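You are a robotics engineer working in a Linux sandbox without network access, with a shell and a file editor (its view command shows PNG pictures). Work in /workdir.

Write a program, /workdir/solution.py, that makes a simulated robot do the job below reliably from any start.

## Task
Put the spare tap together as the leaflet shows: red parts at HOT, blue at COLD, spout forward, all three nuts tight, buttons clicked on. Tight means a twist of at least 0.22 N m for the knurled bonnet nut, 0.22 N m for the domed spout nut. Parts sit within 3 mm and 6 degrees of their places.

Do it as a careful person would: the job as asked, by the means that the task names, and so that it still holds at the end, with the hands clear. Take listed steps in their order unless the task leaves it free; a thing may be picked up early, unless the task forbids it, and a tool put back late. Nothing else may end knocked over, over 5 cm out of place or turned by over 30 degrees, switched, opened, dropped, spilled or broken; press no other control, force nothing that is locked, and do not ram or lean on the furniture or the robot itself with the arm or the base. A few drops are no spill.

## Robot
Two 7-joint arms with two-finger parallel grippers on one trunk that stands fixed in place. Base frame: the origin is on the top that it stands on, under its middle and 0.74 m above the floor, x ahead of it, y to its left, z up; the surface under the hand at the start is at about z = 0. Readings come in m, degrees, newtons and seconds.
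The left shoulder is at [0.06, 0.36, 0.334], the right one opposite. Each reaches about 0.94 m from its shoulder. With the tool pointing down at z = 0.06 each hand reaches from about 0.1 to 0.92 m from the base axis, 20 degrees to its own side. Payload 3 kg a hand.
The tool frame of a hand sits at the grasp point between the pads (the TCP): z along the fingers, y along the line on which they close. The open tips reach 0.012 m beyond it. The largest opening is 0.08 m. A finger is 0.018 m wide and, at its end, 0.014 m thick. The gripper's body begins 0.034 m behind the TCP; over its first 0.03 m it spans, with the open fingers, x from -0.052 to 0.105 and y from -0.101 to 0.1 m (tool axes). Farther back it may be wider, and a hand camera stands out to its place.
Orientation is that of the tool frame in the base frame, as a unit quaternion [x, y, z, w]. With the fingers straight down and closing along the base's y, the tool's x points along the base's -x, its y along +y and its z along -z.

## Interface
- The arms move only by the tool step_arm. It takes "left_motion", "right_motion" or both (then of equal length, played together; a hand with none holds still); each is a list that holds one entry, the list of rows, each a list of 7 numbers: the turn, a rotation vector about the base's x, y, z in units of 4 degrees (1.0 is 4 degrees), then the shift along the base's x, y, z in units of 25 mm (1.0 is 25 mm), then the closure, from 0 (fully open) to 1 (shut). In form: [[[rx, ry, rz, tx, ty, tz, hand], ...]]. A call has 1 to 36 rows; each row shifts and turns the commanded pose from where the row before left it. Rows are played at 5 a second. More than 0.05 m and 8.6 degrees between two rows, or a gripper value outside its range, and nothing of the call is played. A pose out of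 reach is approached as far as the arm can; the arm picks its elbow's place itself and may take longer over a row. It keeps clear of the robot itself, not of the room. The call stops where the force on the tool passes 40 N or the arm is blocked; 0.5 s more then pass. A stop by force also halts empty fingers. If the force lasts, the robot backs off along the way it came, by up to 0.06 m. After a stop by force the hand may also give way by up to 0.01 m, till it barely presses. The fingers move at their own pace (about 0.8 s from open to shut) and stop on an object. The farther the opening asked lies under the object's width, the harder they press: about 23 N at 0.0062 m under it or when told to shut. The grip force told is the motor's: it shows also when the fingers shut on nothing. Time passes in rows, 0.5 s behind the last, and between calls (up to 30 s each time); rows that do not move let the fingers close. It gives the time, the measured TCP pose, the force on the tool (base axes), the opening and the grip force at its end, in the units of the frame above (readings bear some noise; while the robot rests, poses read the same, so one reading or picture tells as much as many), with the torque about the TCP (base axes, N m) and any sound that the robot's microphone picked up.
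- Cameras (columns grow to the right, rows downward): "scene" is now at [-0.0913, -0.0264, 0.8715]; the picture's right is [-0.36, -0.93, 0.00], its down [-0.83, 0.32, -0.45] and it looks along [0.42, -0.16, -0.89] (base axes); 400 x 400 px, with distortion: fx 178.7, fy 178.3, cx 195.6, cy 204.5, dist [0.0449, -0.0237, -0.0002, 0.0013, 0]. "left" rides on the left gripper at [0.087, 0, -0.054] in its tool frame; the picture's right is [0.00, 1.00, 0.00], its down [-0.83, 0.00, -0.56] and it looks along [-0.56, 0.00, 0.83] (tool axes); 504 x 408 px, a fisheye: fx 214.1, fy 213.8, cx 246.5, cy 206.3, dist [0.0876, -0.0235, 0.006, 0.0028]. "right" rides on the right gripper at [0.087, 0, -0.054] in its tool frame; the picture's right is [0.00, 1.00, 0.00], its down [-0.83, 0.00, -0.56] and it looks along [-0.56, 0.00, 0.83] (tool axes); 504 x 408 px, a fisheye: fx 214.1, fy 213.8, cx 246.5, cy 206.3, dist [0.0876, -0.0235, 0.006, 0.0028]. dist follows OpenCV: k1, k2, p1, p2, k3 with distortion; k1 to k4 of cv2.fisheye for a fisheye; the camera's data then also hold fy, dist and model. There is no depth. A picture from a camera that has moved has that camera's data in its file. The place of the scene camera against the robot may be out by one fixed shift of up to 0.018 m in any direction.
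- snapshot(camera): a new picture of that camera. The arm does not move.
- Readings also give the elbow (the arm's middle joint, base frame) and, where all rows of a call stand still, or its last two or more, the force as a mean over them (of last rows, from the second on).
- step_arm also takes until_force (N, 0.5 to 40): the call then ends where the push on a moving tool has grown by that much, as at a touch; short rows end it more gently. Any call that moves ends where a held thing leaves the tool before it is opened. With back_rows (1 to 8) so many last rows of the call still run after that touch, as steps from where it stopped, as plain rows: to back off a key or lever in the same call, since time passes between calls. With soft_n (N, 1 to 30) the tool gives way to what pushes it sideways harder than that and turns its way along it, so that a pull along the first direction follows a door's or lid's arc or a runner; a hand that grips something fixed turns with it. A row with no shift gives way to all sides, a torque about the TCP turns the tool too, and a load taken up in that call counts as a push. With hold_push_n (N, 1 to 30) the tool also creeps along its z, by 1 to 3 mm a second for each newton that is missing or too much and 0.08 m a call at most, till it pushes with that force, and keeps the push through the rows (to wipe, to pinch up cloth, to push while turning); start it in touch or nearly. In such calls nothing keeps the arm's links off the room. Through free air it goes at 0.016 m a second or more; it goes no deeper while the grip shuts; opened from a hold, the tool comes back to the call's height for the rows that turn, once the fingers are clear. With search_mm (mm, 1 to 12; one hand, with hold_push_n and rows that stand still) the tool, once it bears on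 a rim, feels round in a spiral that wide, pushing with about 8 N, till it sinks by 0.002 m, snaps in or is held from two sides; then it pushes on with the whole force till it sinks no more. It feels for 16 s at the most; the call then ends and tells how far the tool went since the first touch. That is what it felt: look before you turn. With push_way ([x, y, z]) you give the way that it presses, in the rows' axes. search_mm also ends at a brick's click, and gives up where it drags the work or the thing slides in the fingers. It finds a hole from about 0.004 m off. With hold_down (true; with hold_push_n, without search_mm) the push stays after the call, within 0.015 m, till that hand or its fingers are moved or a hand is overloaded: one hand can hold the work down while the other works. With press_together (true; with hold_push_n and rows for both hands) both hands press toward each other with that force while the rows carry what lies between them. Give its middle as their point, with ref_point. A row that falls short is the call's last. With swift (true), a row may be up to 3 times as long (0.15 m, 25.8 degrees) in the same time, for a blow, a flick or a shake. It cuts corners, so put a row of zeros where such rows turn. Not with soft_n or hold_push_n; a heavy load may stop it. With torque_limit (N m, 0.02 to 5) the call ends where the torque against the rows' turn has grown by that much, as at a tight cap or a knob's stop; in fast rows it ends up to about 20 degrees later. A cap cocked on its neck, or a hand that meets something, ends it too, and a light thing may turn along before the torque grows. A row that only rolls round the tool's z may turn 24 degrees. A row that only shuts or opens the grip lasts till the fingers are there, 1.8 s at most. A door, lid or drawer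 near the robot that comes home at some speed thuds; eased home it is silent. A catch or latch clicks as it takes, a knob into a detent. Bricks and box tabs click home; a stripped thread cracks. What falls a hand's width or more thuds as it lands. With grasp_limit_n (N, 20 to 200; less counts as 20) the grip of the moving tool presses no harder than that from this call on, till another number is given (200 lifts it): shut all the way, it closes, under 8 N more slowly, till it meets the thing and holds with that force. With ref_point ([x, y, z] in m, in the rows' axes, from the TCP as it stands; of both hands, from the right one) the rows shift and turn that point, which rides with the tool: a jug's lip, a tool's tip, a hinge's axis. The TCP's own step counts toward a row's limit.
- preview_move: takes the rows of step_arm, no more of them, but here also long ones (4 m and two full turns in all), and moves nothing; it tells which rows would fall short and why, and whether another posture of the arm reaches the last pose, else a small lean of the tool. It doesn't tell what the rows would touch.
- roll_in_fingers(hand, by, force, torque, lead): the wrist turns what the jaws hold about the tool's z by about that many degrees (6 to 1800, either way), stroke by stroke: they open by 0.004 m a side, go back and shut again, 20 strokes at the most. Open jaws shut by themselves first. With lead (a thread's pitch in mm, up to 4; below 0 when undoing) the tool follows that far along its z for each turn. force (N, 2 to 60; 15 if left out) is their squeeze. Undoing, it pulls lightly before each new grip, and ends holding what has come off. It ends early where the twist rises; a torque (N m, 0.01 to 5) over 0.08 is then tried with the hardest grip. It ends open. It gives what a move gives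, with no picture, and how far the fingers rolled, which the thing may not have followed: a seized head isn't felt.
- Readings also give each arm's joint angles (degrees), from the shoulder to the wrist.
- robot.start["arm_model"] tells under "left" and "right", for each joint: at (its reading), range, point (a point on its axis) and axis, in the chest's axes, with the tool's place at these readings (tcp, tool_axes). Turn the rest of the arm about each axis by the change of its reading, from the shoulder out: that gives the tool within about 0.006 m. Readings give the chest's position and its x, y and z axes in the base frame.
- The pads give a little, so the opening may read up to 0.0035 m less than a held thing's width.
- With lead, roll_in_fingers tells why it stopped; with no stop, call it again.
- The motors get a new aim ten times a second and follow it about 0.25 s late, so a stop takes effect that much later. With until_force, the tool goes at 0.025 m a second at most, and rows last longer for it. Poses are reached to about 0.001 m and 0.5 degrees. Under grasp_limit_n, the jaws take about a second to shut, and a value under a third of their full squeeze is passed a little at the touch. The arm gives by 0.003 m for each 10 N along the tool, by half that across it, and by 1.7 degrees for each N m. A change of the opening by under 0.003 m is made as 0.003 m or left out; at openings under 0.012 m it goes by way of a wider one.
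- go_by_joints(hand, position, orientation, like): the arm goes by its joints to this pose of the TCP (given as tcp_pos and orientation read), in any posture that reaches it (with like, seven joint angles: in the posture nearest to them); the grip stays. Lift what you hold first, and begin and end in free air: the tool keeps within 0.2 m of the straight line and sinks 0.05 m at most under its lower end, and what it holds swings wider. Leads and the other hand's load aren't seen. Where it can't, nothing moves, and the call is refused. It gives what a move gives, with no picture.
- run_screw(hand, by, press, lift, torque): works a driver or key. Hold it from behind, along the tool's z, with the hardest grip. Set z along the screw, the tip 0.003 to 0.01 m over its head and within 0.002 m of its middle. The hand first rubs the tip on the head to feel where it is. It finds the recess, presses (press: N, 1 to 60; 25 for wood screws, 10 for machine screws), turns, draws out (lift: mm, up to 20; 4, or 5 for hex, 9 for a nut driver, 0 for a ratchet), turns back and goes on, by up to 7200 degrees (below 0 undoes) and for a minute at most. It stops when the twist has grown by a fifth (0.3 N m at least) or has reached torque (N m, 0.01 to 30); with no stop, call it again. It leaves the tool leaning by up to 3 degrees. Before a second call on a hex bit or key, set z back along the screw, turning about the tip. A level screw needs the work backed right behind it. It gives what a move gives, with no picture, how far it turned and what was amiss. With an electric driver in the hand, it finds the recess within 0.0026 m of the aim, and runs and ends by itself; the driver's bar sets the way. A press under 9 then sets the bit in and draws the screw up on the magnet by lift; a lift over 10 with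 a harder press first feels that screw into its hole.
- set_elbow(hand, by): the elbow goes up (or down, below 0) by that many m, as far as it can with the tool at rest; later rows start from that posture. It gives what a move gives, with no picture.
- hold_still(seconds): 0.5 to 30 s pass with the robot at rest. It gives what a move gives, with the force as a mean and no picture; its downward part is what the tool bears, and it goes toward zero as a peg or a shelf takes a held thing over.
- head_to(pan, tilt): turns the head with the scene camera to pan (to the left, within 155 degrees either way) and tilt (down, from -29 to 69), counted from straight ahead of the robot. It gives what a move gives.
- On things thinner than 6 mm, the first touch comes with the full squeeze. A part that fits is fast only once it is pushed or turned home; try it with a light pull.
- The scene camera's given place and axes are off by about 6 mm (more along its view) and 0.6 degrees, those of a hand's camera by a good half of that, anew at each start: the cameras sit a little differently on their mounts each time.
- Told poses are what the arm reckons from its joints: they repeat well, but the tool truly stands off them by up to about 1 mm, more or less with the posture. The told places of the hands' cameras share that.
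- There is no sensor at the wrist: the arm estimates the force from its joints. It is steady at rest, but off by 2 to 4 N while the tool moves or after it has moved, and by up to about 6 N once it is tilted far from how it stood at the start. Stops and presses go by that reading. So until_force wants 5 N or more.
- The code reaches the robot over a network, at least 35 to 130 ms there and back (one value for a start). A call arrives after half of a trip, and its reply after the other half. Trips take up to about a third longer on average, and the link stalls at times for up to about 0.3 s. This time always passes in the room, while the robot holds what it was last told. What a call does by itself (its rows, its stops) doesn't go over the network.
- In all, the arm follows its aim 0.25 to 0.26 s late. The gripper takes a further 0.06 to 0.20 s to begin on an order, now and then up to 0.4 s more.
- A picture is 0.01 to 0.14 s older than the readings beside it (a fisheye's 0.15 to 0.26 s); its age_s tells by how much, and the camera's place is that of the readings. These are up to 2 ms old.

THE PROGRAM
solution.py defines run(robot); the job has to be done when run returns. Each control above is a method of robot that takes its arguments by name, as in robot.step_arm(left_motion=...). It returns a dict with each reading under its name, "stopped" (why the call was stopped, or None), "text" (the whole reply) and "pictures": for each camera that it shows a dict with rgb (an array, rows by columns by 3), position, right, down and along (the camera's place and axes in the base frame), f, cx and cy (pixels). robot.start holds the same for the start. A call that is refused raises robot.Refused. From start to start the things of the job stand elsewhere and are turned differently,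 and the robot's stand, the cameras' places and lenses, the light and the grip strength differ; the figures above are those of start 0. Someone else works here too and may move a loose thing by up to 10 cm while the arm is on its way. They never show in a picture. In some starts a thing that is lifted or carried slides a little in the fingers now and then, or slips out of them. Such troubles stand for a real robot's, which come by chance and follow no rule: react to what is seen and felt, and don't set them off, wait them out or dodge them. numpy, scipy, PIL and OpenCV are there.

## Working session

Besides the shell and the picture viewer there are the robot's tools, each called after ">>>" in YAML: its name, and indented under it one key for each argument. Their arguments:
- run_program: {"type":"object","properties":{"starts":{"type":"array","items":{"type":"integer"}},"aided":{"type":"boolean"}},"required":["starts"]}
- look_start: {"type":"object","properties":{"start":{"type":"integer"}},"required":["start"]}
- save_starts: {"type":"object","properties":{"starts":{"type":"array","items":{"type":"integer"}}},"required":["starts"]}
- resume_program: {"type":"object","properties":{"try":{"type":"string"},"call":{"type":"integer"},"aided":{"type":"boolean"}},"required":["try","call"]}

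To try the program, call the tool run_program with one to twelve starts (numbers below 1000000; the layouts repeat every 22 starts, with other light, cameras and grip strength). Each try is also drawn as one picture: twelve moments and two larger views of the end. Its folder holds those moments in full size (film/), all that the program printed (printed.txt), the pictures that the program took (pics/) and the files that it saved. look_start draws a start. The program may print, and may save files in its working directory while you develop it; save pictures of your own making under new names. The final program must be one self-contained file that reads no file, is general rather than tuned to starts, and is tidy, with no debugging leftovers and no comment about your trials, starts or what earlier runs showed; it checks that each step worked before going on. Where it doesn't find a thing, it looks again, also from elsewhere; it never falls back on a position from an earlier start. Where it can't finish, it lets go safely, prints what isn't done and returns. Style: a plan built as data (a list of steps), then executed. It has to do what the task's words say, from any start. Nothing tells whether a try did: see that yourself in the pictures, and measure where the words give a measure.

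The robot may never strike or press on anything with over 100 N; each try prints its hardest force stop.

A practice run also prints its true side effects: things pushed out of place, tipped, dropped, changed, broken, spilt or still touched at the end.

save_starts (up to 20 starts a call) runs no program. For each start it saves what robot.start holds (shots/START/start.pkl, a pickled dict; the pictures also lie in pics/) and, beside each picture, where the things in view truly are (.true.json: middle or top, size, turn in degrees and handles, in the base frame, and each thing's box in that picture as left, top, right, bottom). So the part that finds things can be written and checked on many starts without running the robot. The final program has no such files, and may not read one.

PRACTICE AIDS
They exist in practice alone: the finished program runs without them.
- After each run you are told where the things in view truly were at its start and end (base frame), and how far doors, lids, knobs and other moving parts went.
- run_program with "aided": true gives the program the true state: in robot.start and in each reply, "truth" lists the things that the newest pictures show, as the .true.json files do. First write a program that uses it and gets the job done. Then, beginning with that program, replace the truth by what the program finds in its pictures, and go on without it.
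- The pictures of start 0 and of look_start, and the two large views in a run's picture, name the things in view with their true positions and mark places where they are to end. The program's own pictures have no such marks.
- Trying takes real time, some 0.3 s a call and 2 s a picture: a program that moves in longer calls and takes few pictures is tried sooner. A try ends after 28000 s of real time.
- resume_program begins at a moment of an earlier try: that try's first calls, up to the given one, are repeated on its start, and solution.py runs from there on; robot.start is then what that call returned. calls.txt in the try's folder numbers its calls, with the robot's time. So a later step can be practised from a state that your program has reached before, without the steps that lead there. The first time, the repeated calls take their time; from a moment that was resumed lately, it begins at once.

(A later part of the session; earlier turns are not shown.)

View /workdir/pics/a.png

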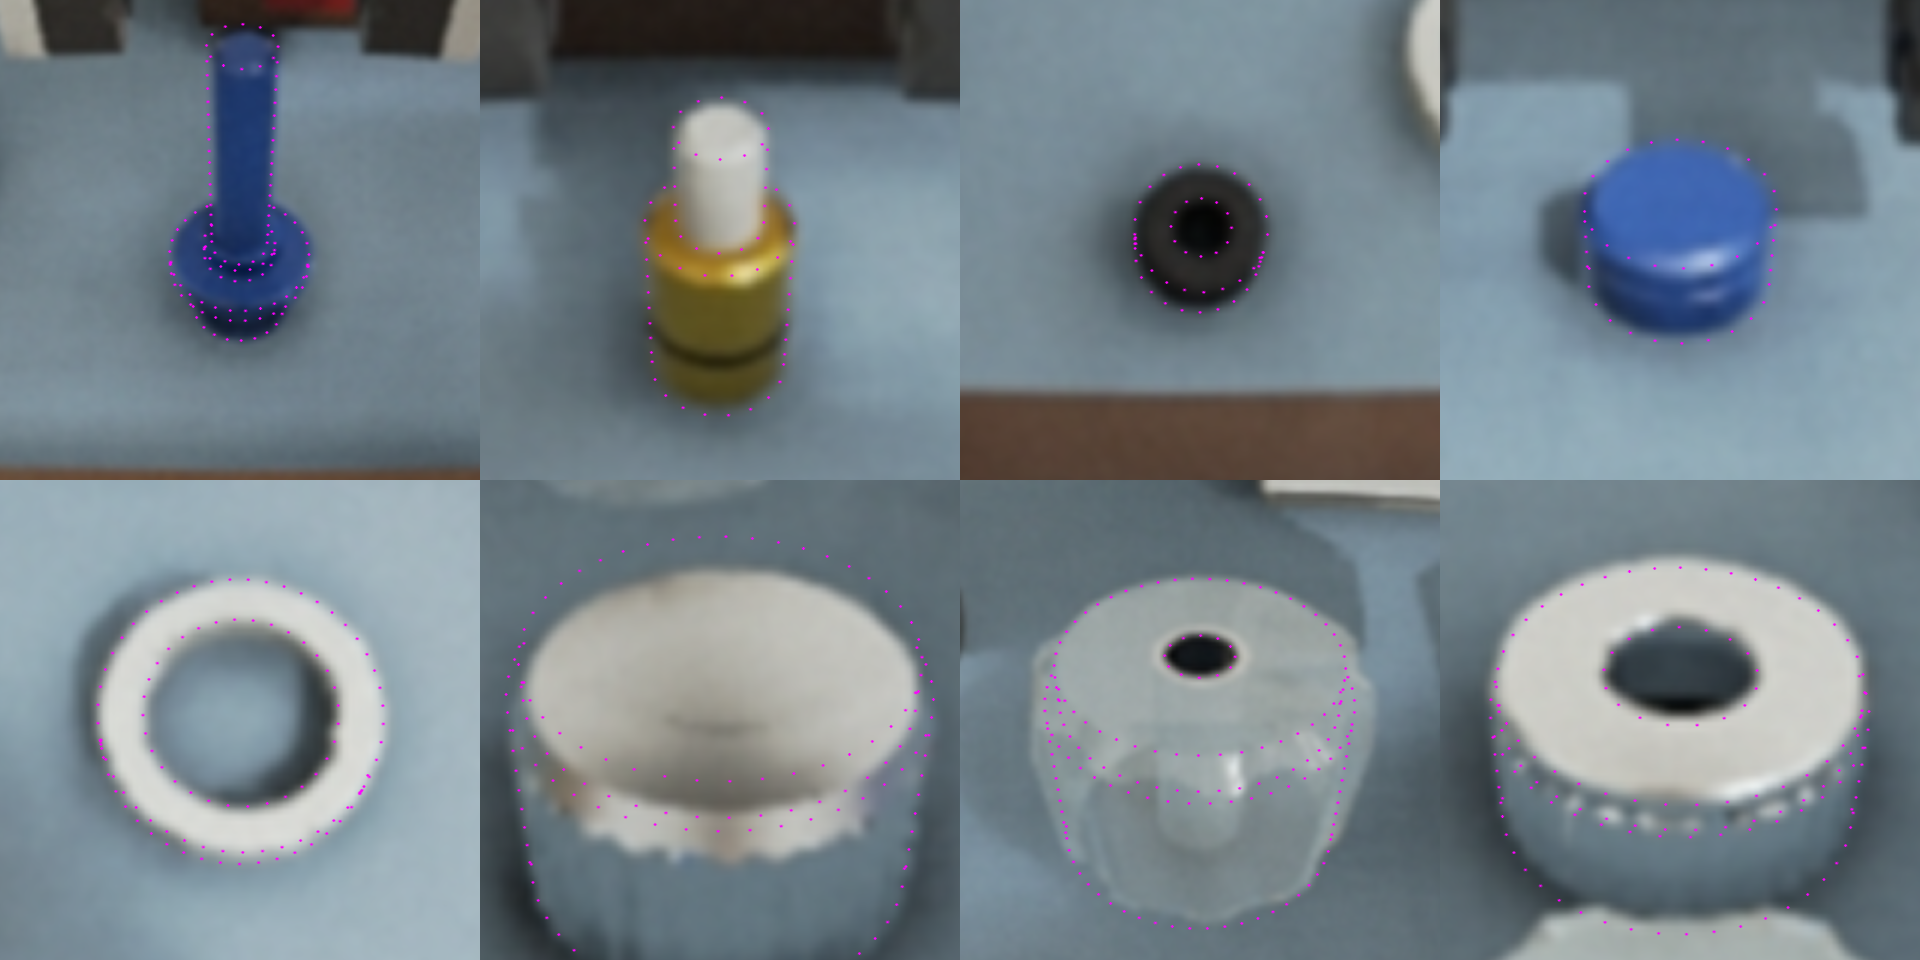

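```bash
cd /workdir && ls -la . src dev && wc -l src/*.py && cat dev/build.sh
```

```text
.:
total 56
drwxr-xr-x  8 agent agent  4096 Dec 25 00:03 .
drwxr-xr-x 22 root  root   4096 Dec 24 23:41 ..
drwxr-xr-x  2 agent agent  4096 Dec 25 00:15 dev
drwxr-xr-x  2 agent agent  4096 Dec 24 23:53 pics
drwxr-xr-x 19 agent agent  4096 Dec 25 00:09 runs
drwxr-xr-x 22 agent agent  4096 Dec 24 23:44 shots
-rw-r--r--  1 agent agent 20387 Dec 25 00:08 solution.py
drwxr-xr-x  2 agent agent  4096 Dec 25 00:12 src
drwxr-xr-x  3 agent agent  4096 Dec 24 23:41 start0

dev:
total 80
drwxr-xr-x 2 agent agent  4096 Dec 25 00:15 .
drwxr-xr-x 8 agent agent  4096 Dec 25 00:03 ..
-rw-r--r-- 1 agent agent  1971 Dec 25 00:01 arm0.py
-rw-r--r-- 1 agent agent  1738 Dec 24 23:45 base.py
-rwxr-xr-x 1 agent agent   102 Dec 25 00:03 build.sh
-rw-r--r-- 1 agent agent  2943 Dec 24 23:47 cam.py
-rw-r--r-- 1 agent agent  3146 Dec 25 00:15 collect.py
-rw-r--r-- 1 agent agent   881 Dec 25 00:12 data.py
-rw-r--r-- 1 agent agent   700 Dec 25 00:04 fk.py
-rw-r--r-- 1 agent agent 24122 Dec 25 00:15 lib.py
-rw-r--r-- 1 agent agent   511 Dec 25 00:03 t1.py
-rw-r--r-- 1 agent agent  1568 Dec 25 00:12 t2.py
-rw-r--r-- 1 agent agent  2323 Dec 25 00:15 t3.py
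-rw-r--r-- 1 agent agent   904 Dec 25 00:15 t4.py
-rw-r--r-- 1 agent agent   839 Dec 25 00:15 t5.py

src:
total 40
drwxr-xr-x 2 agent agent 4096 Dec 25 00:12 .
drwxr-xr-x 8 agent agent 4096 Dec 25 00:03 ..
-rw-r--r-- 1 agent agent 2537 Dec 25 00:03 a_head.py
-rw-r--r-- 1 agent agent 7586 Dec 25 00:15 b_view.py
-rw-r--r-- 1 agent agent 6830 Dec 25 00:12 b_wfit.py
-rw-r--r-- 1 agent agent 1778 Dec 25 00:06 c_tap.py
-rw-r--r-- 1 agent agent 5391 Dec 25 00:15 g_arm.py
   87 src/a_head.py
  163 src/b_view.py
  131 src/b_wfit.py
   38 src/c_tap.py
  122 src/g_arm.py
  541 total
#!/bin/bash
# usage: build.sh out extra...
cd /workdir; out=$1; shift; cat src/[a-y]_*.py "$@" > $out
```

```bash
cd /workdir && cat src/a_head.py src/b_view.py
```

```text
"""Assemble the spare tap as its leaflet shows.

The hand cameras survey the table, find the tap and calibrate themselves on
its three brass ports. The leaflet is held as a list of steps; each step finds
its part, picks it, fits it and checks the result before the next one begins.

Lengths are in metres and angles in degrees, in the robot's base frame, unless
a table says millimetres.
"""
import itertools
from dataclasses import dataclass, field

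import cv2
import numpy as np
from scipy import ndimage, optimize
from scipy.spatial.transform import Rotation

MM = 0.001
UP = np.array([0.0, 0.0, 1.0])


class Trouble(Exception):
    """Something did not go as it should; the step may be tried again."""


# ---------------------------------------------------------------- geometry

def vec(*values):
    return np.array(values, float)


def unit(v):
    return v / (np.linalg.norm(v, axis=-1, keepdims=True) + 1e-12)


def length(v):
    return float(np.linalg.norm(v))


def turn(axis, degrees):
    """Rotation matrix about 'x', 'y', 'z' or a vector."""
    axis = np.eye(3)["xyz".index(axis)] if isinstance(axis, str) else unit(axis)
    return Rotation.from_rotvec(axis * degrees, degrees=True).as_matrix()


def wrap(degrees):
    return (degrees + 180.0) % 360.0 - 180.0


def bearing(v):
    return float(np.degrees(np.arctan2(v[1], v[0])))


def angle_between(a, b):
    return float(np.degrees(np.arccos(np.clip(unit(a) @ unit(b), -1, 1))))


@dataclass
class Pose:
    """A place and an orientation; a @ b puts b, given in a's frame, into a's parent frame."""
    p: np.ndarray
    R: np.ndarray = field(default_factory=lambda: np.eye(3))

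    def __matmul__(self, other):
        if isinstance(other, Pose):
            return Pose(self.p + self.R @ other.p, self.R @ other.R)
        return self.p + np.asarray(other) @ self.R.T

    def __add__(self, shift):
        return Pose(self.p + shift, self.R)

    def inverse(self):
        return Pose(-self.R.T @ self.p, self.R.T)

    def local(self, points):
        return (np.asarray(points) - self.p) @ self.R

    def nudged(self, change):
        """Shifted by change[:3] and turned about its own origin by change[3:] (radians)."""
        return Pose(self.p + change[:3], Rotation.from_rotvec(change[3:]).as_matrix() @ self.R)


def pointing_down(yaw=0.0, pitch=0.0, roll=0.0):
    """Tool orientation; the camera looks along yaw, and pitch raises it over the fingers."""
    return turn("z", yaw) @ turn("x", roll) @ turn("y", pitch) @ np.diag([-1.0, 1.0, -1.0])


# ---------------------------------------------------------------- pictures

CAMERA_MOUNT = Pose(vec(0.087, 0, -0.0534), np.array([[0, -0.8268, -0.5625], [1, 0, 0], [0, -0.5625, 0.8268]]))
FIELD_OF_VIEW = 1.10    # radians from the optical axis


def hand_boxes(opening):
    """The hand as boxes in the tool frame: (low corner, high corner)."""
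    gap = opening / 2 / MM
    boxes = [((-23, -103, -70), (23, 103, -34)), ((-32, -103, -108), (32, 103, -60)),
             ((-54, -18, -80), (-28, 18, -42)), ((72, -15, -83), (108, 15, -46)),
             ((28, -6, -100), (75, 6, -66)), ((-47, -47, -215), (47, 47, -108)),
             ((-25, -92, -152), (25, 92, -108))]
    for near, far, low, high, half in ((0, 15, -8, 12, 9.5), (4, 21, -18, -6, 10), (10, 27, -34, -16, 11)):
        boxes.append(((-half, gap + near, low), (half, gap + far, high)))
        boxes.append(((-half, -gap - far, low), (half, -gap - near, high)))
    return np.array(boxes, float) * MM


def box_points(low, high, spacing):
    axes = [np.linspace(a, b, int(np.ceil((b - a) / spacing)) + 1) for a, b in zip(low, high)]
    grid = np.stack(np.meshgrid(*axes, indexing="ij"), -1)
    skin = np.ones(grid.shape[:3], bool)
    skin[1:-1, 1:-1, 1:-1] = False
    return grid[skin]


def look_up(image, pixels):
    """Bilinear samples of an image at pixel positions of any shape."""
    flat = np.asarray(pixels, np.float32).reshape(-1, 2)
    count = len(flat)
    flat = np.pad(flat, ((0, -count % 256 + 256), (0, 0))).reshape(-1, 256, 2)
    out = cv2.remap(image, flat, None, cv2.INTER_LINEAR)
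    return out.reshape((-1,) + image.shape[2:])[:count].reshape(np.shape(pixels)[:-1] + image.shape[2:])


class View:
    """A hand camera's picture with its fisheye lens and its place."""

    def __init__(self, picture, tool_place, opening, correction):
        axes = np.array([picture[k] for k in ("right", "down", "along")], float).T
        self.tool = Pose(tool_place, axes @ CAMERA_MOUNT.R.T)
        self.told = self.tool @ CAMERA_MOUNT
        self.focus = vec(picture["f"], picture["fy"])
        self.middle = vec(picture["cx"], picture["cy"])
        self.lens = np.append(np.array(picture["dist"], float)[::-1], 1.0)
        self.rgb = cv2.GaussianBlur(np.asarray(picture["rgb"], np.float32), (0, 0), 0.6)
        self.correct(correction)
        self.free = self._free_pixels(opening)

    def correct(self, correction):
        """Apply the camera's offset from its told place, given in its own frame."""
        self.pose = self.told @ Pose(np.zeros(3)).nudged(correction)

    def _pixels(self, q):
        radial = np.hypot(q[..., 0], q[..., 1]) + 1e-12
        theta = np.minimum(np.arctan2(radial, q[..., 2]), 1.5)
        scale = theta * np.polyval(self.lens, theta ** 2) / radial
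        return self.middle + self.focus * q[..., :2] * scale[..., None]

    def project(self, points):
        return self._pixels(self.pose.local(points))

    def _free_pixels(self, opening):
        """1 where the picture shows the room, 0 on the hand and outside the lens."""
        free = np.zeros(self.rgb.shape[:2], np.uint8)
        radius = self.focus[0] * FIELD_OF_VIEW * np.polyval(self.lens, FIELD_OF_VIEW ** 2)
        cv2.circle(free, tuple(int(v) for v in self.middle), int(radius), 1, -1)
        hand = np.zeros_like(free)
        camera = self.tool.inverse() @ self.pose
        boxes = hand_boxes(opening)
        for low, high in (*boxes[:2], *boxes[-6:]):
            for u, v in self._pixels(camera.local(box_points(low, high, 3 * MM))):
                cv2.circle(hand, (int(u + 0.5), int(v + 0.5)), 3, 1, -1)
        free[cv2.morphologyEx(hand, cv2.MORPH_CLOSE, np.ones((9, 9), np.uint8)) > 0] = 0
        free[:2] = free[-2:] = free[:, :2] = free[:, -2:] = 0
        return free.astype(np.float32)

    def colours(self, points):
        """The colours at these points, and whether the picture shows them."""
        pixels = self.project(points)
        return look_up(self.rgb, pixels), look_up(self.free, pixels) > 0.99


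class Grid:
    """Cells over a rectangle of the table; rows run along x, columns along y."""

    def __init__(self, low, high, cell):
        self.low, self.cell = np.array(low[:2], float), cell
        self.xy = np.stack(np.meshgrid(np.arange(low[0], high[0], cell), np.arange(low[1], high[1], cell),
                                       indexing="ij"), -1)
        self.shape = self.xy.shape[:2]

    @classmethod
    def around(cls, centre, reach, cell):
        return cls(np.array(centre[:2]) - reach, np.array(centre[:2]) + reach, cell)

    def at_height(self, z):
        return np.dstack([self.xy, np.full(self.shape, z)])

    def read(self, image, points):
        return look_up(np.asarray(image, np.float32), ((points[..., :2] - self.low) / self.cell)[..., ::-1])

    def peaks(self, score, apart, least):
        """Local maxima as (score, xy), the best first."""
        top = (score == ndimage.maximum_filter(score, int(apart / self.cell) * 2 + 1)) & (score > least)
        return sorted(((float(score[i, j]), self.xy[i, j]) for i, j in np.argwhere(top)), key=lambda t: -t[0])


def ramp(value, zero, one):
    return np.clip((value - zero) / (one - zero), 0, 1)


def shade(name, rgb):
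    """How well colours fit a named shade, from 0 to 1."""
    r, g, b = np.moveaxis(rgb, -1, 0) + 6
    if name == "brass":
        return ramp(g / b, 1.7, 2.3) * ramp(g / r, 0.55, 0.68)
    if name == "red":
        return ramp(r / np.maximum(g, b), 1.6, 2.1) * ramp(b / g, 0.55, 0.75)
    if name == "blue":
        return ramp(b / r, 1.6, 2.0) * ramp(b / g, 1.25, 1.45)
    high, low = np.maximum(np.maximum(r, g), b), np.minimum(np.minimum(r, g), b)
    if name == "black":
        return ramp(high, 95, 60) * ramp(high / low, 1.6, 1.3)
    if name == "pale":
        return ramp(high / low, 1.45, 1.2) * ramp(low, 60, 105)
    raise ValueError(name)


class Layer:
    """One view laid flat on a level plane, with evidence for circles and colours in it."""

    def __init__(self, view, grid, z):
        points = grid.at_height(z)
        self.cell = grid.cell
        self.rgb, shown = view.colours(points)
        self.shown = shown.astype(np.float32)
        sight = view.pose.p - points
        distance = np.linalg.norm(sight, axis=-1)
        self.weight = (np.maximum(sight[..., 2], 0) / distance) ** 3 / distance ** 2
        tone = np.log(self.rgb + 20)
        dx, dy = (cv2.Sobel(tone, cv2.CV_32F, *order, scale=0.125 * MM / grid.cell) for order in ((0, 1), (1, 0)))
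        strength = (dx * dx + dy * dy).sum(-1) + 0.04 ** 2
        self.edge = ((dx * dx - dy * dy).sum(-1) / strength, 2 * (dx * dy).sum(-1) / strength)

    def _band(self, inner, outer):
        steps = np.arange(-int(outer / self.cell) - 1, int(outer / self.cell) + 2) * self.cell
        x, y = np.meshgrid(steps, steps, indexing="ij")
        radius = np.hypot(x, y)
        band = ramp(radius, inner - self.cell / 2, inner + self.cell / 2) * ramp(radius, outer + self.cell / 2, outer - self.cell / 2)
        return (band / band.sum()).astype(np.float32), np.arctan2(y, x)

    def mean(self, image, inner, outer):
        return cv2.filter2D(np.asarray(image, np.float32), -1, self._band(inner, outer)[0])

    def circle(self, radius):
        """How much of a circle of this radius about each cell is drawn by edges."""
        band, angle = self._band(radius - 0.7 * MM, radius + 0.7 * MM)
        return sum(cv2.filter2D(part, -1, (band * wave(2 * angle)).astype(np.float32))
                   for part, wave in zip(self.edge, (np.cos, np.sin)))
```

```bash
cd /workdir && cat src/b_wfit.py src/c_tap.py
```

```text
# ---------------------------------------------------------------- shapes and their outlines

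class Shape:
    """A rigid thing made of round pieces, each (one end, other end, radius), with rims of holes."""

    def __init__(self, pieces, holes=()):
        self.pieces = [(vec(*a) * MM, vec(*b) * MM, r * MM) for a, b, r in pieces]
        self.holes = [(vec(*centre) * MM, r * MM) for centre, r in holes]

    @classmethod
    def turned(cls, steps, holes=()):
        """A part turned about z: steps are (low, high, radius) and holes (height, radius), in mm."""
        return cls([((0, 0, low), (0, 0, high), r) for low, high, r in steps], [((0, 0, z), r) for z, r in holes])

    def hides(self, eye, points, grow=-0.3 * MM, beyond=1.0):
        """Whether the line of sight from the eye to each point passes through the shape."""
        hidden = np.zeros(len(points), bool)
        sight = points - eye
        for a, b, radius in self.pieces:
            axis = unit(b - a)
            along, start = sight @ axis + 1e-12, (eye - a) @ axis
            across, offset = sight - np.outer(along, axis), eye - a - start * axis
            square = (across * across).sum(1) + 1e-12
            middle = -(across @ offset) / square
            spread = middle ** 2 - (offset @ offset - (radius + grow) ** 2) / square
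            half = np.sqrt(np.maximum(spread, 0))
            ends = np.sort([(-grow - start) / along, (length(b - a) + grow - start) / along], axis=0)
            hidden |= (spread > 0) & (np.maximum(middle - half, ends[0]) < np.minimum(np.minimum(middle + half, ends[1]), beyond))
        return hidden

    def outline(self, eye, spacing=1.5 * MM, creases=True):
        """Visible edge points as seen from the eye (own frame), with their outward normals."""
        points, normals, is_hole = [], [], []

        def rim(centre, axis, radius, outward, hole):
            u = unit(np.cross(axis, vec(0.3, 0.5, 0.8)))
            angles = np.linspace(0, 2 * np.pi, max(12, int(2 * np.pi * radius / spacing)), endpoint=False)
            radial = np.outer(np.cos(angles), u) + np.outer(np.sin(angles), np.cross(axis, u))
            normal = unit(np.cross(np.cross(axis, radial), centre + radius * radial - eye))
            points.append(centre + radius * radial)
            normals.append(normal * np.sign((normal * (radial + outward)).sum(1, keepdims=True)))
            is_hole.append(np.full(len(angles), hole))

        for a, b, radius in self.pieces:
            axis = unit(b - a)
            rim(a, axis, radius, -axis, False)
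            rim(b, axis, radius, axis, False)
            toward = eye - a - (eye - a) @ axis * axis
            if length(toward) > 1.2 * radius:
                cosine = radius / length(toward)
                steps = np.linspace(0, 1, int(length(b - a) / spacing) + 2)[1:-1, None]
                for side in (1, -1):
                    normal = cosine * unit(toward) + side * np.sqrt(1 - cosine ** 2) * np.cross(axis, unit(toward))
                    points.append(a + steps * (b - a) + radius * normal)
                    normals.append(np.tile(normal, (len(steps), 1)))
                    is_hole.append(np.zeros(len(steps), bool))
        for centre, radius in self.holes:
            rim(centre, UP, radius, 0, True)
        points, normals, is_hole = map(np.concatenate, (points, normals, is_hole))
        keep = ~self.hides(eye, points)
        if not creases:
            keep &= is_hole | ~self.hides(eye, points + 0.6 * MM * normals, 0, 9.0)
        return points[keep], normals[keep]


@dataclass
class Edges:
    """Outline points of a shape and where one view shows edges for them."""
    view: View
    points: np.ndarray
    normals: np.ndarray
    found: np.ndarray
    weights: np.ndarray

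    def misses(self, pose):
        """Distances in pixels between the outline at this pose and the edges."""
        return ((self.view.project(pose @ self.points) - self.found) * self.normals).sum(1)


def find_edges(view, shape, pose, reach, creases=True, spacing=1.5 * MM, tone=None):
    """The strongest edge within reach (pixels) across each visible outline point."""
    points, outward = shape.outline(pose.local(view.pose.p), spacing, creases)
    pixels = view.project(pose @ points)
    along = np.cross(outward, unit(points - pose.local(view.pose.p)))
    tangents = unit(view.project(pose @ (points + 0.2 * MM * along)) - pixels)
    normals = tangents[:, ::-1] * (1, -1)
    normals *= np.sign(((view.project(pose @ (points + 0.2 * MM * outward)) - pixels) * normals).sum(1))[:, None]
    offsets = np.arange(-reach - 1, reach + 1.01, 0.5)
    line = pixels[:, None] + offsets[:, None] * normals[:, None]
    shown = look_up(view.free, line).min(1) > 0.99
    profile = sum(look_up(view.rgb, line + side * tangents[:, None]) for side in (-1, 0, 1)) / 3
    if tone is None:
        slope = np.linalg.norm(profile[:, 2:] - profile[:, :-2], axis=-1)
    else:
        slope = np.maximum(tone(profile[:, :-2]) - tone(profile[:, 2:]), 0)
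    offsets = offsets[1:-1]
    peak = (slope * np.exp(-0.5 * (offsets / reach) ** 2))[:, 1:-1].argmax(1) + 1
    before, top, after = (slope[np.arange(len(peak)), peak + k] for k in (-1, 0, 1))
    shift = offsets[peak] + 0.5 * np.clip(0.5 * (after - before) / np.maximum(2 * top - before - after, 1e-3), -1, 1)
    weights = top / (top + 12) * (top >= np.maximum(before, after))
    return Edges(view, *(a[shown] for a in (points, normals, pixels + shift[:, None] * normals, weights)))


def robust_fit(misses, weights, spread, tolerance):
    """Parameters, each expected within its spread of zero, that make the misses small."""
    spread = np.asarray(spread, float)
    x = np.zeros(len(spread))
    base = misses(x)
    slopes = np.stack([(misses(spread * unit_step * 0.01) - base) / 0.01 for unit_step in np.eye(len(spread))], 1)
    for _ in range(8):
        trust = weights / (1 + ((base + slopes @ x) / tolerance) ** 2) / tolerance ** 2
        x = -np.linalg.solve(slopes.T @ (slopes * trust[:, None]) + np.eye(len(x)), slopes.T @ (trust * base))
    return x * spread


def fit_pose(views, shape, pose, spread, reaches=(4, 2.5, 1.5, 1.5), **options):
    """Draw the shape's outline onto the edges of the views; gives the pose and the share that fits."""
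    for reach in reaches:
        edges = [find_edges(view, shape, pose, reach, **options) for view in views]
        weights = np.concatenate([e.weights for e in edges])
        if len(weights) < 12:
            return pose, 0.0

        def misses(change):
            return np.concatenate([e.misses(pose.nudged(change)) for e in edges])
        change = robust_fit(misses, weights, spread, reach / 3)
        share = float(np.mean(weights * (np.abs(misses(change)) < 0.8)))
        pose = pose.nudged(change)
    return pose, share


# ---------------------------------------------------------------- the tap

TABLE = ((0.02, -0.70), (0.68, 0.32))
PORTS = {"hot": vec(0, 0.1016, 0.057), "cold": vec(0, -0.1016, 0.057), "post": vec(0, 0, 0.098)}
PORT_RADIUS = 0.013


def find_tap(views):
    """The tap's rough frame (x away from the labels, y towards HOT), or None."""
    grid = Grid(*TABLE, 2 * MM)
    evidence = {}
    for z in {port[2] for port in PORTS.values()}:
        total, weights = 0, 1.0
        for view in views:
            layer = Layer(view, grid, z)
            brass = shade("brass", layer.rgb)
            weight = layer.weight * (layer.mean(layer.shown, 0, 0.018) > 0.95)
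            ring = layer.mean(brass, 0.009, 0.013) - layer.mean(brass, 0.016, 0.020)
            total, weights = total + weight * (ring + layer.circle(PORT_RADIUS)) / 2, weights + weight
        evidence[z] = total / weights
    headings = [turn("z", yaw) for yaw in np.arange(0, 180, 0.5)]
    posts = grid.peaks(evidence[PORTS["post"][2]], 0.01, 0.1)[:12]
    frames = [Pose(vec(*xy, 0), heading) for _, xy in posts for heading in headings]
    if not frames:
        return None
    scores = np.mean([grid.read(evidence[port[2]], np.array([frame @ port for frame in frames]))
                      for port in PORTS.values()], axis=0)
    if scores.max() < 0.3:
        return None
    best = frames[int(scores.argmax())]
    label = box_points((-0.046, 0.088, 0.024), (-0.036, 0.115, 0.024), 2 * MM)

    def labels_fit(frame):
        return sum((shade(name, rgb) * shown).sum() for view in views for name, side in (("red", 1), ("blue", -1))
                   for rgb, shown in [view.colours(frame @ (label * (1, side, 1)))])
    return max((best, best @ Pose(np.zeros(3), turn("z", 180))), key=labels_fit)
```

```bash
cd /workdir && cat src/g_arm.py dev/collect.py dev/data.py
```

```text
# ---------------------------------------------------------------- arms

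FULL_OPENING = 0.08
WRIST_BACK, WRIST_ASIDE = 0.207, 0.088      # the wrist's centre from the TCP
WRIST_REACH = (0.228, 0.700)                # of the wrist's centre from the shoulder
TRAVEL_HEIGHT = 0.20


class Arm:
    """One arm: its readings, its reach, its moves and its camera."""

    def __init__(self, robot, side):
        self.robot, self.side = robot, side
        self.sign = 1 if side == "left" else -1
        start = robot.start
        self.shoulder = np.array(start["chest position"]) + start["arm_model"][side]["point"][0]
        self.twist_middle = -45.0 * self.sign
        self.correction = np.zeros(6)
        self.closure = 0.0
        self._read(start)

    def _read(self, reply):
        def value(name):
            return np.array(reply[f"{self.side}_{name}"], float)
        self.pose = Pose(value("tcp_pos"), Rotation.from_quat(value("orientation")).as_matrix())
        self.force, self.torque = value("wrist_force"), value("wrist_torque")
        self.opening, self.joints = float(value("opening")), value("joint angles")
        self.reply = reply
        return reply

    # Poses about the shoulder: azimuth, radius, height, lean (two numbers) and twist.

    def polar(self, pose):
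        offset = pose.p - self.shoulder
        azimuth = bearing(offset)
        local = turn("z", -azimuth) @ pose.R @ pointing_down()
        lean = unit(np.cross(UP, local[:, 2])) * angle_between(UP, local[:, 2])
        twist = bearing((Rotation.from_rotvec(-lean, degrees=True).as_matrix() @ local)[:, 0])
        twist = self.twist_middle + wrap(twist - self.twist_middle)
        return vec(azimuth, length(offset[:2]), pose.p[2], lean[0], lean[1], twist)

    def from_polar(self, polar):
        azimuth, radius, height, lean_x, lean_y, twist = polar
        place = self.shoulder * (1, 1, 0) + turn("z", azimuth) @ vec(radius, 0, height)
        lean = Rotation.from_rotvec([lean_x, lean_y, 0], degrees=True).as_matrix()
        return Pose(place, turn("z", azimuth) @ lean @ pointing_down(twist))

    def wrist(self, pose):
        """Where the wrist's centre is when the tool has this pose."""
        along = pose.R[:, 2]
        flange = pose.p - WRIST_BACK * along
        outward = unit((flange - self.shoulder) * (1, 1, 0))
        return flange - WRIST_ASIDE * unit(np.cross(along, np.cross(UP, outward)))

    def reaches(self, pose):
        span = length(self.wrist(pose) - self.shoulder)
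        return WRIST_REACH[0] < span < WRIST_REACH[1] and abs(self.polar(pose)[5] - self.twist_middle) < 155

    # Moves

    def rows(self, poses):
        rows, last = [], self.pose
        for pose in poses:
            spin = Rotation.from_matrix(pose.R @ last.R.T).as_rotvec(degrees=True)
            rows.append([*map(float, spin / 4), *map(float, (pose.p - last.p) / 0.025), self.closure])
            last = pose
        return rows

    def play(self, poses, **options):
        """Lead the tool through these poses; gives the reason if the move was stopped."""
        for first in range(0, len(poses), 36):
            rows = self.rows(poses[first:first + 36])
            reply = self._read(self.robot.step_arm(**{f"{self.side}_motion": [rows]}, **options))
            if reply["stopped"]:
                return reply["stopped"]
        return None

    @staticmethod
    def straight(start, goal, stride=0.03, swing=7.5):
        spin = Rotation.from_matrix(goal.R @ start.R.T).as_rotvec()
        count = max(1, int(np.ceil(max(length(goal.p - start.p) / stride, np.degrees(length(spin)) / swing))))
        return [start.nudged(np.concatenate([goal.p - start.p, spin]) * k / count) for k in range(1, count + 1)]

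    def arc(self, start, goal):
        """A way round the shoulder that keeps the wrist's twist within its range."""
        a, b = self.polar(start), self.polar(goal)
        change = b - a
        shift = np.hypot(np.radians(change[0]) * max(a[1], b[1]), length(change[1:3]))
        swing = abs(change[0] + change[5]) + length(change[3:5]) + abs(change[0]) * np.radians(length(a[3:5]) + length(b[3:5]))
        count = max(1, int(np.ceil(max(shift / 0.04, swing / 7.8))))
        return [self.from_polar(a + change * k / count) for k in range(1, count + 1)]

    def follow(self, poses):
        stopped = self.play(list(poses) + [poses[-1]])
        if stopped:
            raise Trouble(f"the {self.side} arm was stopped: {stopped}")
        if length(self.pose.p - poses[-1].p) > 0.012:
            raise Trouble(f"the {self.side} arm fell short of its aim")

    def move(self, goal, stride=0.03):
        self.follow(self.straight(self.pose, goal, stride))

    def swing_to(self, goal):
        self.follow(self.arc(self.pose, goal))

    def set_opening(self, opening, **options):
        self.closure = float(np.clip(1 - opening / FULL_OPENING, 0, 1))
        return self.play([self.pose], **options)

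    def rest(self, seconds=0.5):
        return self._read(self.robot.hold_still(seconds=seconds))

    def look(self):
        picture = self.robot.snapshot(camera=self.side)["pictures"][self.side]
        return View(picture, self.pose.p, self.opening, self.correction)


def camera_at(place, orientation):
    """The tool's pose that puts its camera at this place."""
    return Pose(place - orientation @ CAMERA_MOUNT.p, orientation)


import pickle
def run(robot):
    L, R = Arm(robot, 'left'), Arm(robot, 'right')
    shots = []; truth = {}
    def note(T):
        for t in T or []: truth[(t['name'], tuple(t['centre']))] = t
    note(robot.start['truth'])
    def snap(A, tag, **kw):
        r = robot.snapshot(camera=A.side); c = r['pictures'][A.side]; note(r.get('truth'))
        c.update(p=A.pose.p, R=A.pose.R, q=A.joints, side=A.side, opening=A.opening, tag=tag, **kw); shots.append(c)
        return c
    def park(A):
        A.move(Pose(A.pose.p * (1, 1, 0) + (0, 0, max(A.pose.p[2], 0.3)), A.pose.R))
        A.swing_to(A.from_polar((55 * A.sign, 0.42, 0.36, 0, 0, 0)))
    def view(A, x, y, yaw, pitch):
        A.swing_to(camera_at(vec(x, y, 0.30), pointing_down(yaw, pitch))); snap(A, 'survey')
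    def calib(A):
        for tw in (-90, 0, 90, 180):
            p = tap @ vec(0, 0, 0.19)
            P = Pose(p, pointing_down(bearing(p - A.shoulder) - A.sign * tw))
            while not A.reaches(P): P = P + unit((A.shoulder - p) * (1, 1, 0)) * 0.01
            A.swing_to(P); A.rest(); snap(A, 'calib')
    def close(A, t):
        c = np.array(t['centre']); az = bearing(c - A.shoulder)
        for pitch in (15, 0, 30, -15):
            P = camera_at(vec(c[0], c[1], 0.2), pointing_down(az, pitch))
            if pitch <= 0: P = P + turn('z', az) @ vec(-0.04, 0, 0)
            if A.reaches(P) and P.p[0] < 0.58 and not (P.p[0] < 0.16 and abs(P.p[1]) < 0.15): break
        else: return False
        try: A.swing_to(P)
        except Trouble as e:
            open('short.txt', 'a').write(f"{e} {P.p} {A.pose.p} {A.joints} {A.polar(P)} {length(A.wrist(P) - A.shoulder)} {A.reply['text'][:300]}\n")
        snap(A, 'close', name=t['name'], centre=c); return True
    for A in (L, R): A.move(A.pose + UP * (0.36 - A.pose.p[2]))
    park(L)
    for v in ((0.2, -0.58, -40, 30), (0.42, -0.54, -10, 20), (0.46, -0.36, 0, 20), (0.26, -0.36, 0, 32), (0.15, -0.16, 60, 30), (0.3, -0.16, 20, 25), (0.47, -0.16, 10, 20), (0.46, 0.04, 20, 20)):
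        view(R, *v)
    tap = find_tap([View(c, c["p"], 0.08, np.zeros(6)) for c in shots])
    calib(R)
    sp = [t for t in truth.values() if t['name'] == 'swivel spout'][0]; c = np.array(sp['centre'])
    for dx, dy in ((0.0, 0), (0.03, 0.09), (0.03, -0.09), (0.1, 0)):
        p = vec(c[0] + dx, c[1] + dy, 0.21)
        P = camera_at(p, pointing_down(bearing(p - R.shoulder), 30))
        while not R.reaches(P): P = P + unit((p - R.shoulder) * (1, 1, 0)) * 0.01
        R.swing_to(P); snap(R, 'spout')
    todo = sorted([t for t in truth.values() if t['size'][1] < 0.05 and t['name'].split()[-1] in ('seat', 'cartridge', 'knob', 'diverter', 'ring', 'nut', 'button') and t['size'][0] < 0.05], key=lambda t: t['centre'][1])
    rest = [t for t in todo if not (t['centre'][1] < 0.0 and close(R, t))]
    park(R)
    for v in ((0.46, 0.2, 0, 20), (0.28, 0.2, -20, 30), (0.13, 0.12, -60, 30), (0.29, 0.02, -30, 25)):
        view(L, *v)
    calib(L)
    for t in rest:
        if t['centre'][1] > -0.2: close(L, t)
    pickle.dump(dict(shots=shots, truth=list(truth.values()), tap=(tap.p, tap.R)), open('data.pkl', 'wb'))
import sys; sys.path.insert(0,'/workdir/dev')
from lib import *; import pickle, glob, time, cam, re
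np.set_printoptions(precision=2,suppress=True,linewidth=200)
def load():
    D={}
    for f in sorted(glob.glob('/workdir/runs/*/data.pkl')):
        D[int(re.search(r'start(\d+)',f).group(1))]=pickle.load(open(f,'rb'))
    return dict(sorted(D.items()))
def draw(view,shape,pose,half=60,scale=4,**kw):
    c=view.project(pose@np.mean([(a+b)/2 for a,b,r in shape.pieces],0))
    M=np.array([[scale,0,(half-c[0])*scale],[0,scale,(half-c[1])*scale]],float)
    im=cv2.warpAffine(view.rgb,M,(2*half*scale,2*half*scale),flags=cv2.INTER_CUBIC).clip(0,255).astype(np.uint8)
    P,_=shape.outline(pose.local(view.pose.p),**kw)
    for u,v in (view.project(pose@P)-c+half)*scale:
        cv2.circle(im,(int(u*16),int(v*16)),12,(255,0,255),-1,cv2.LINE_AA,4)
    return im[::-1,::-1].copy()
```

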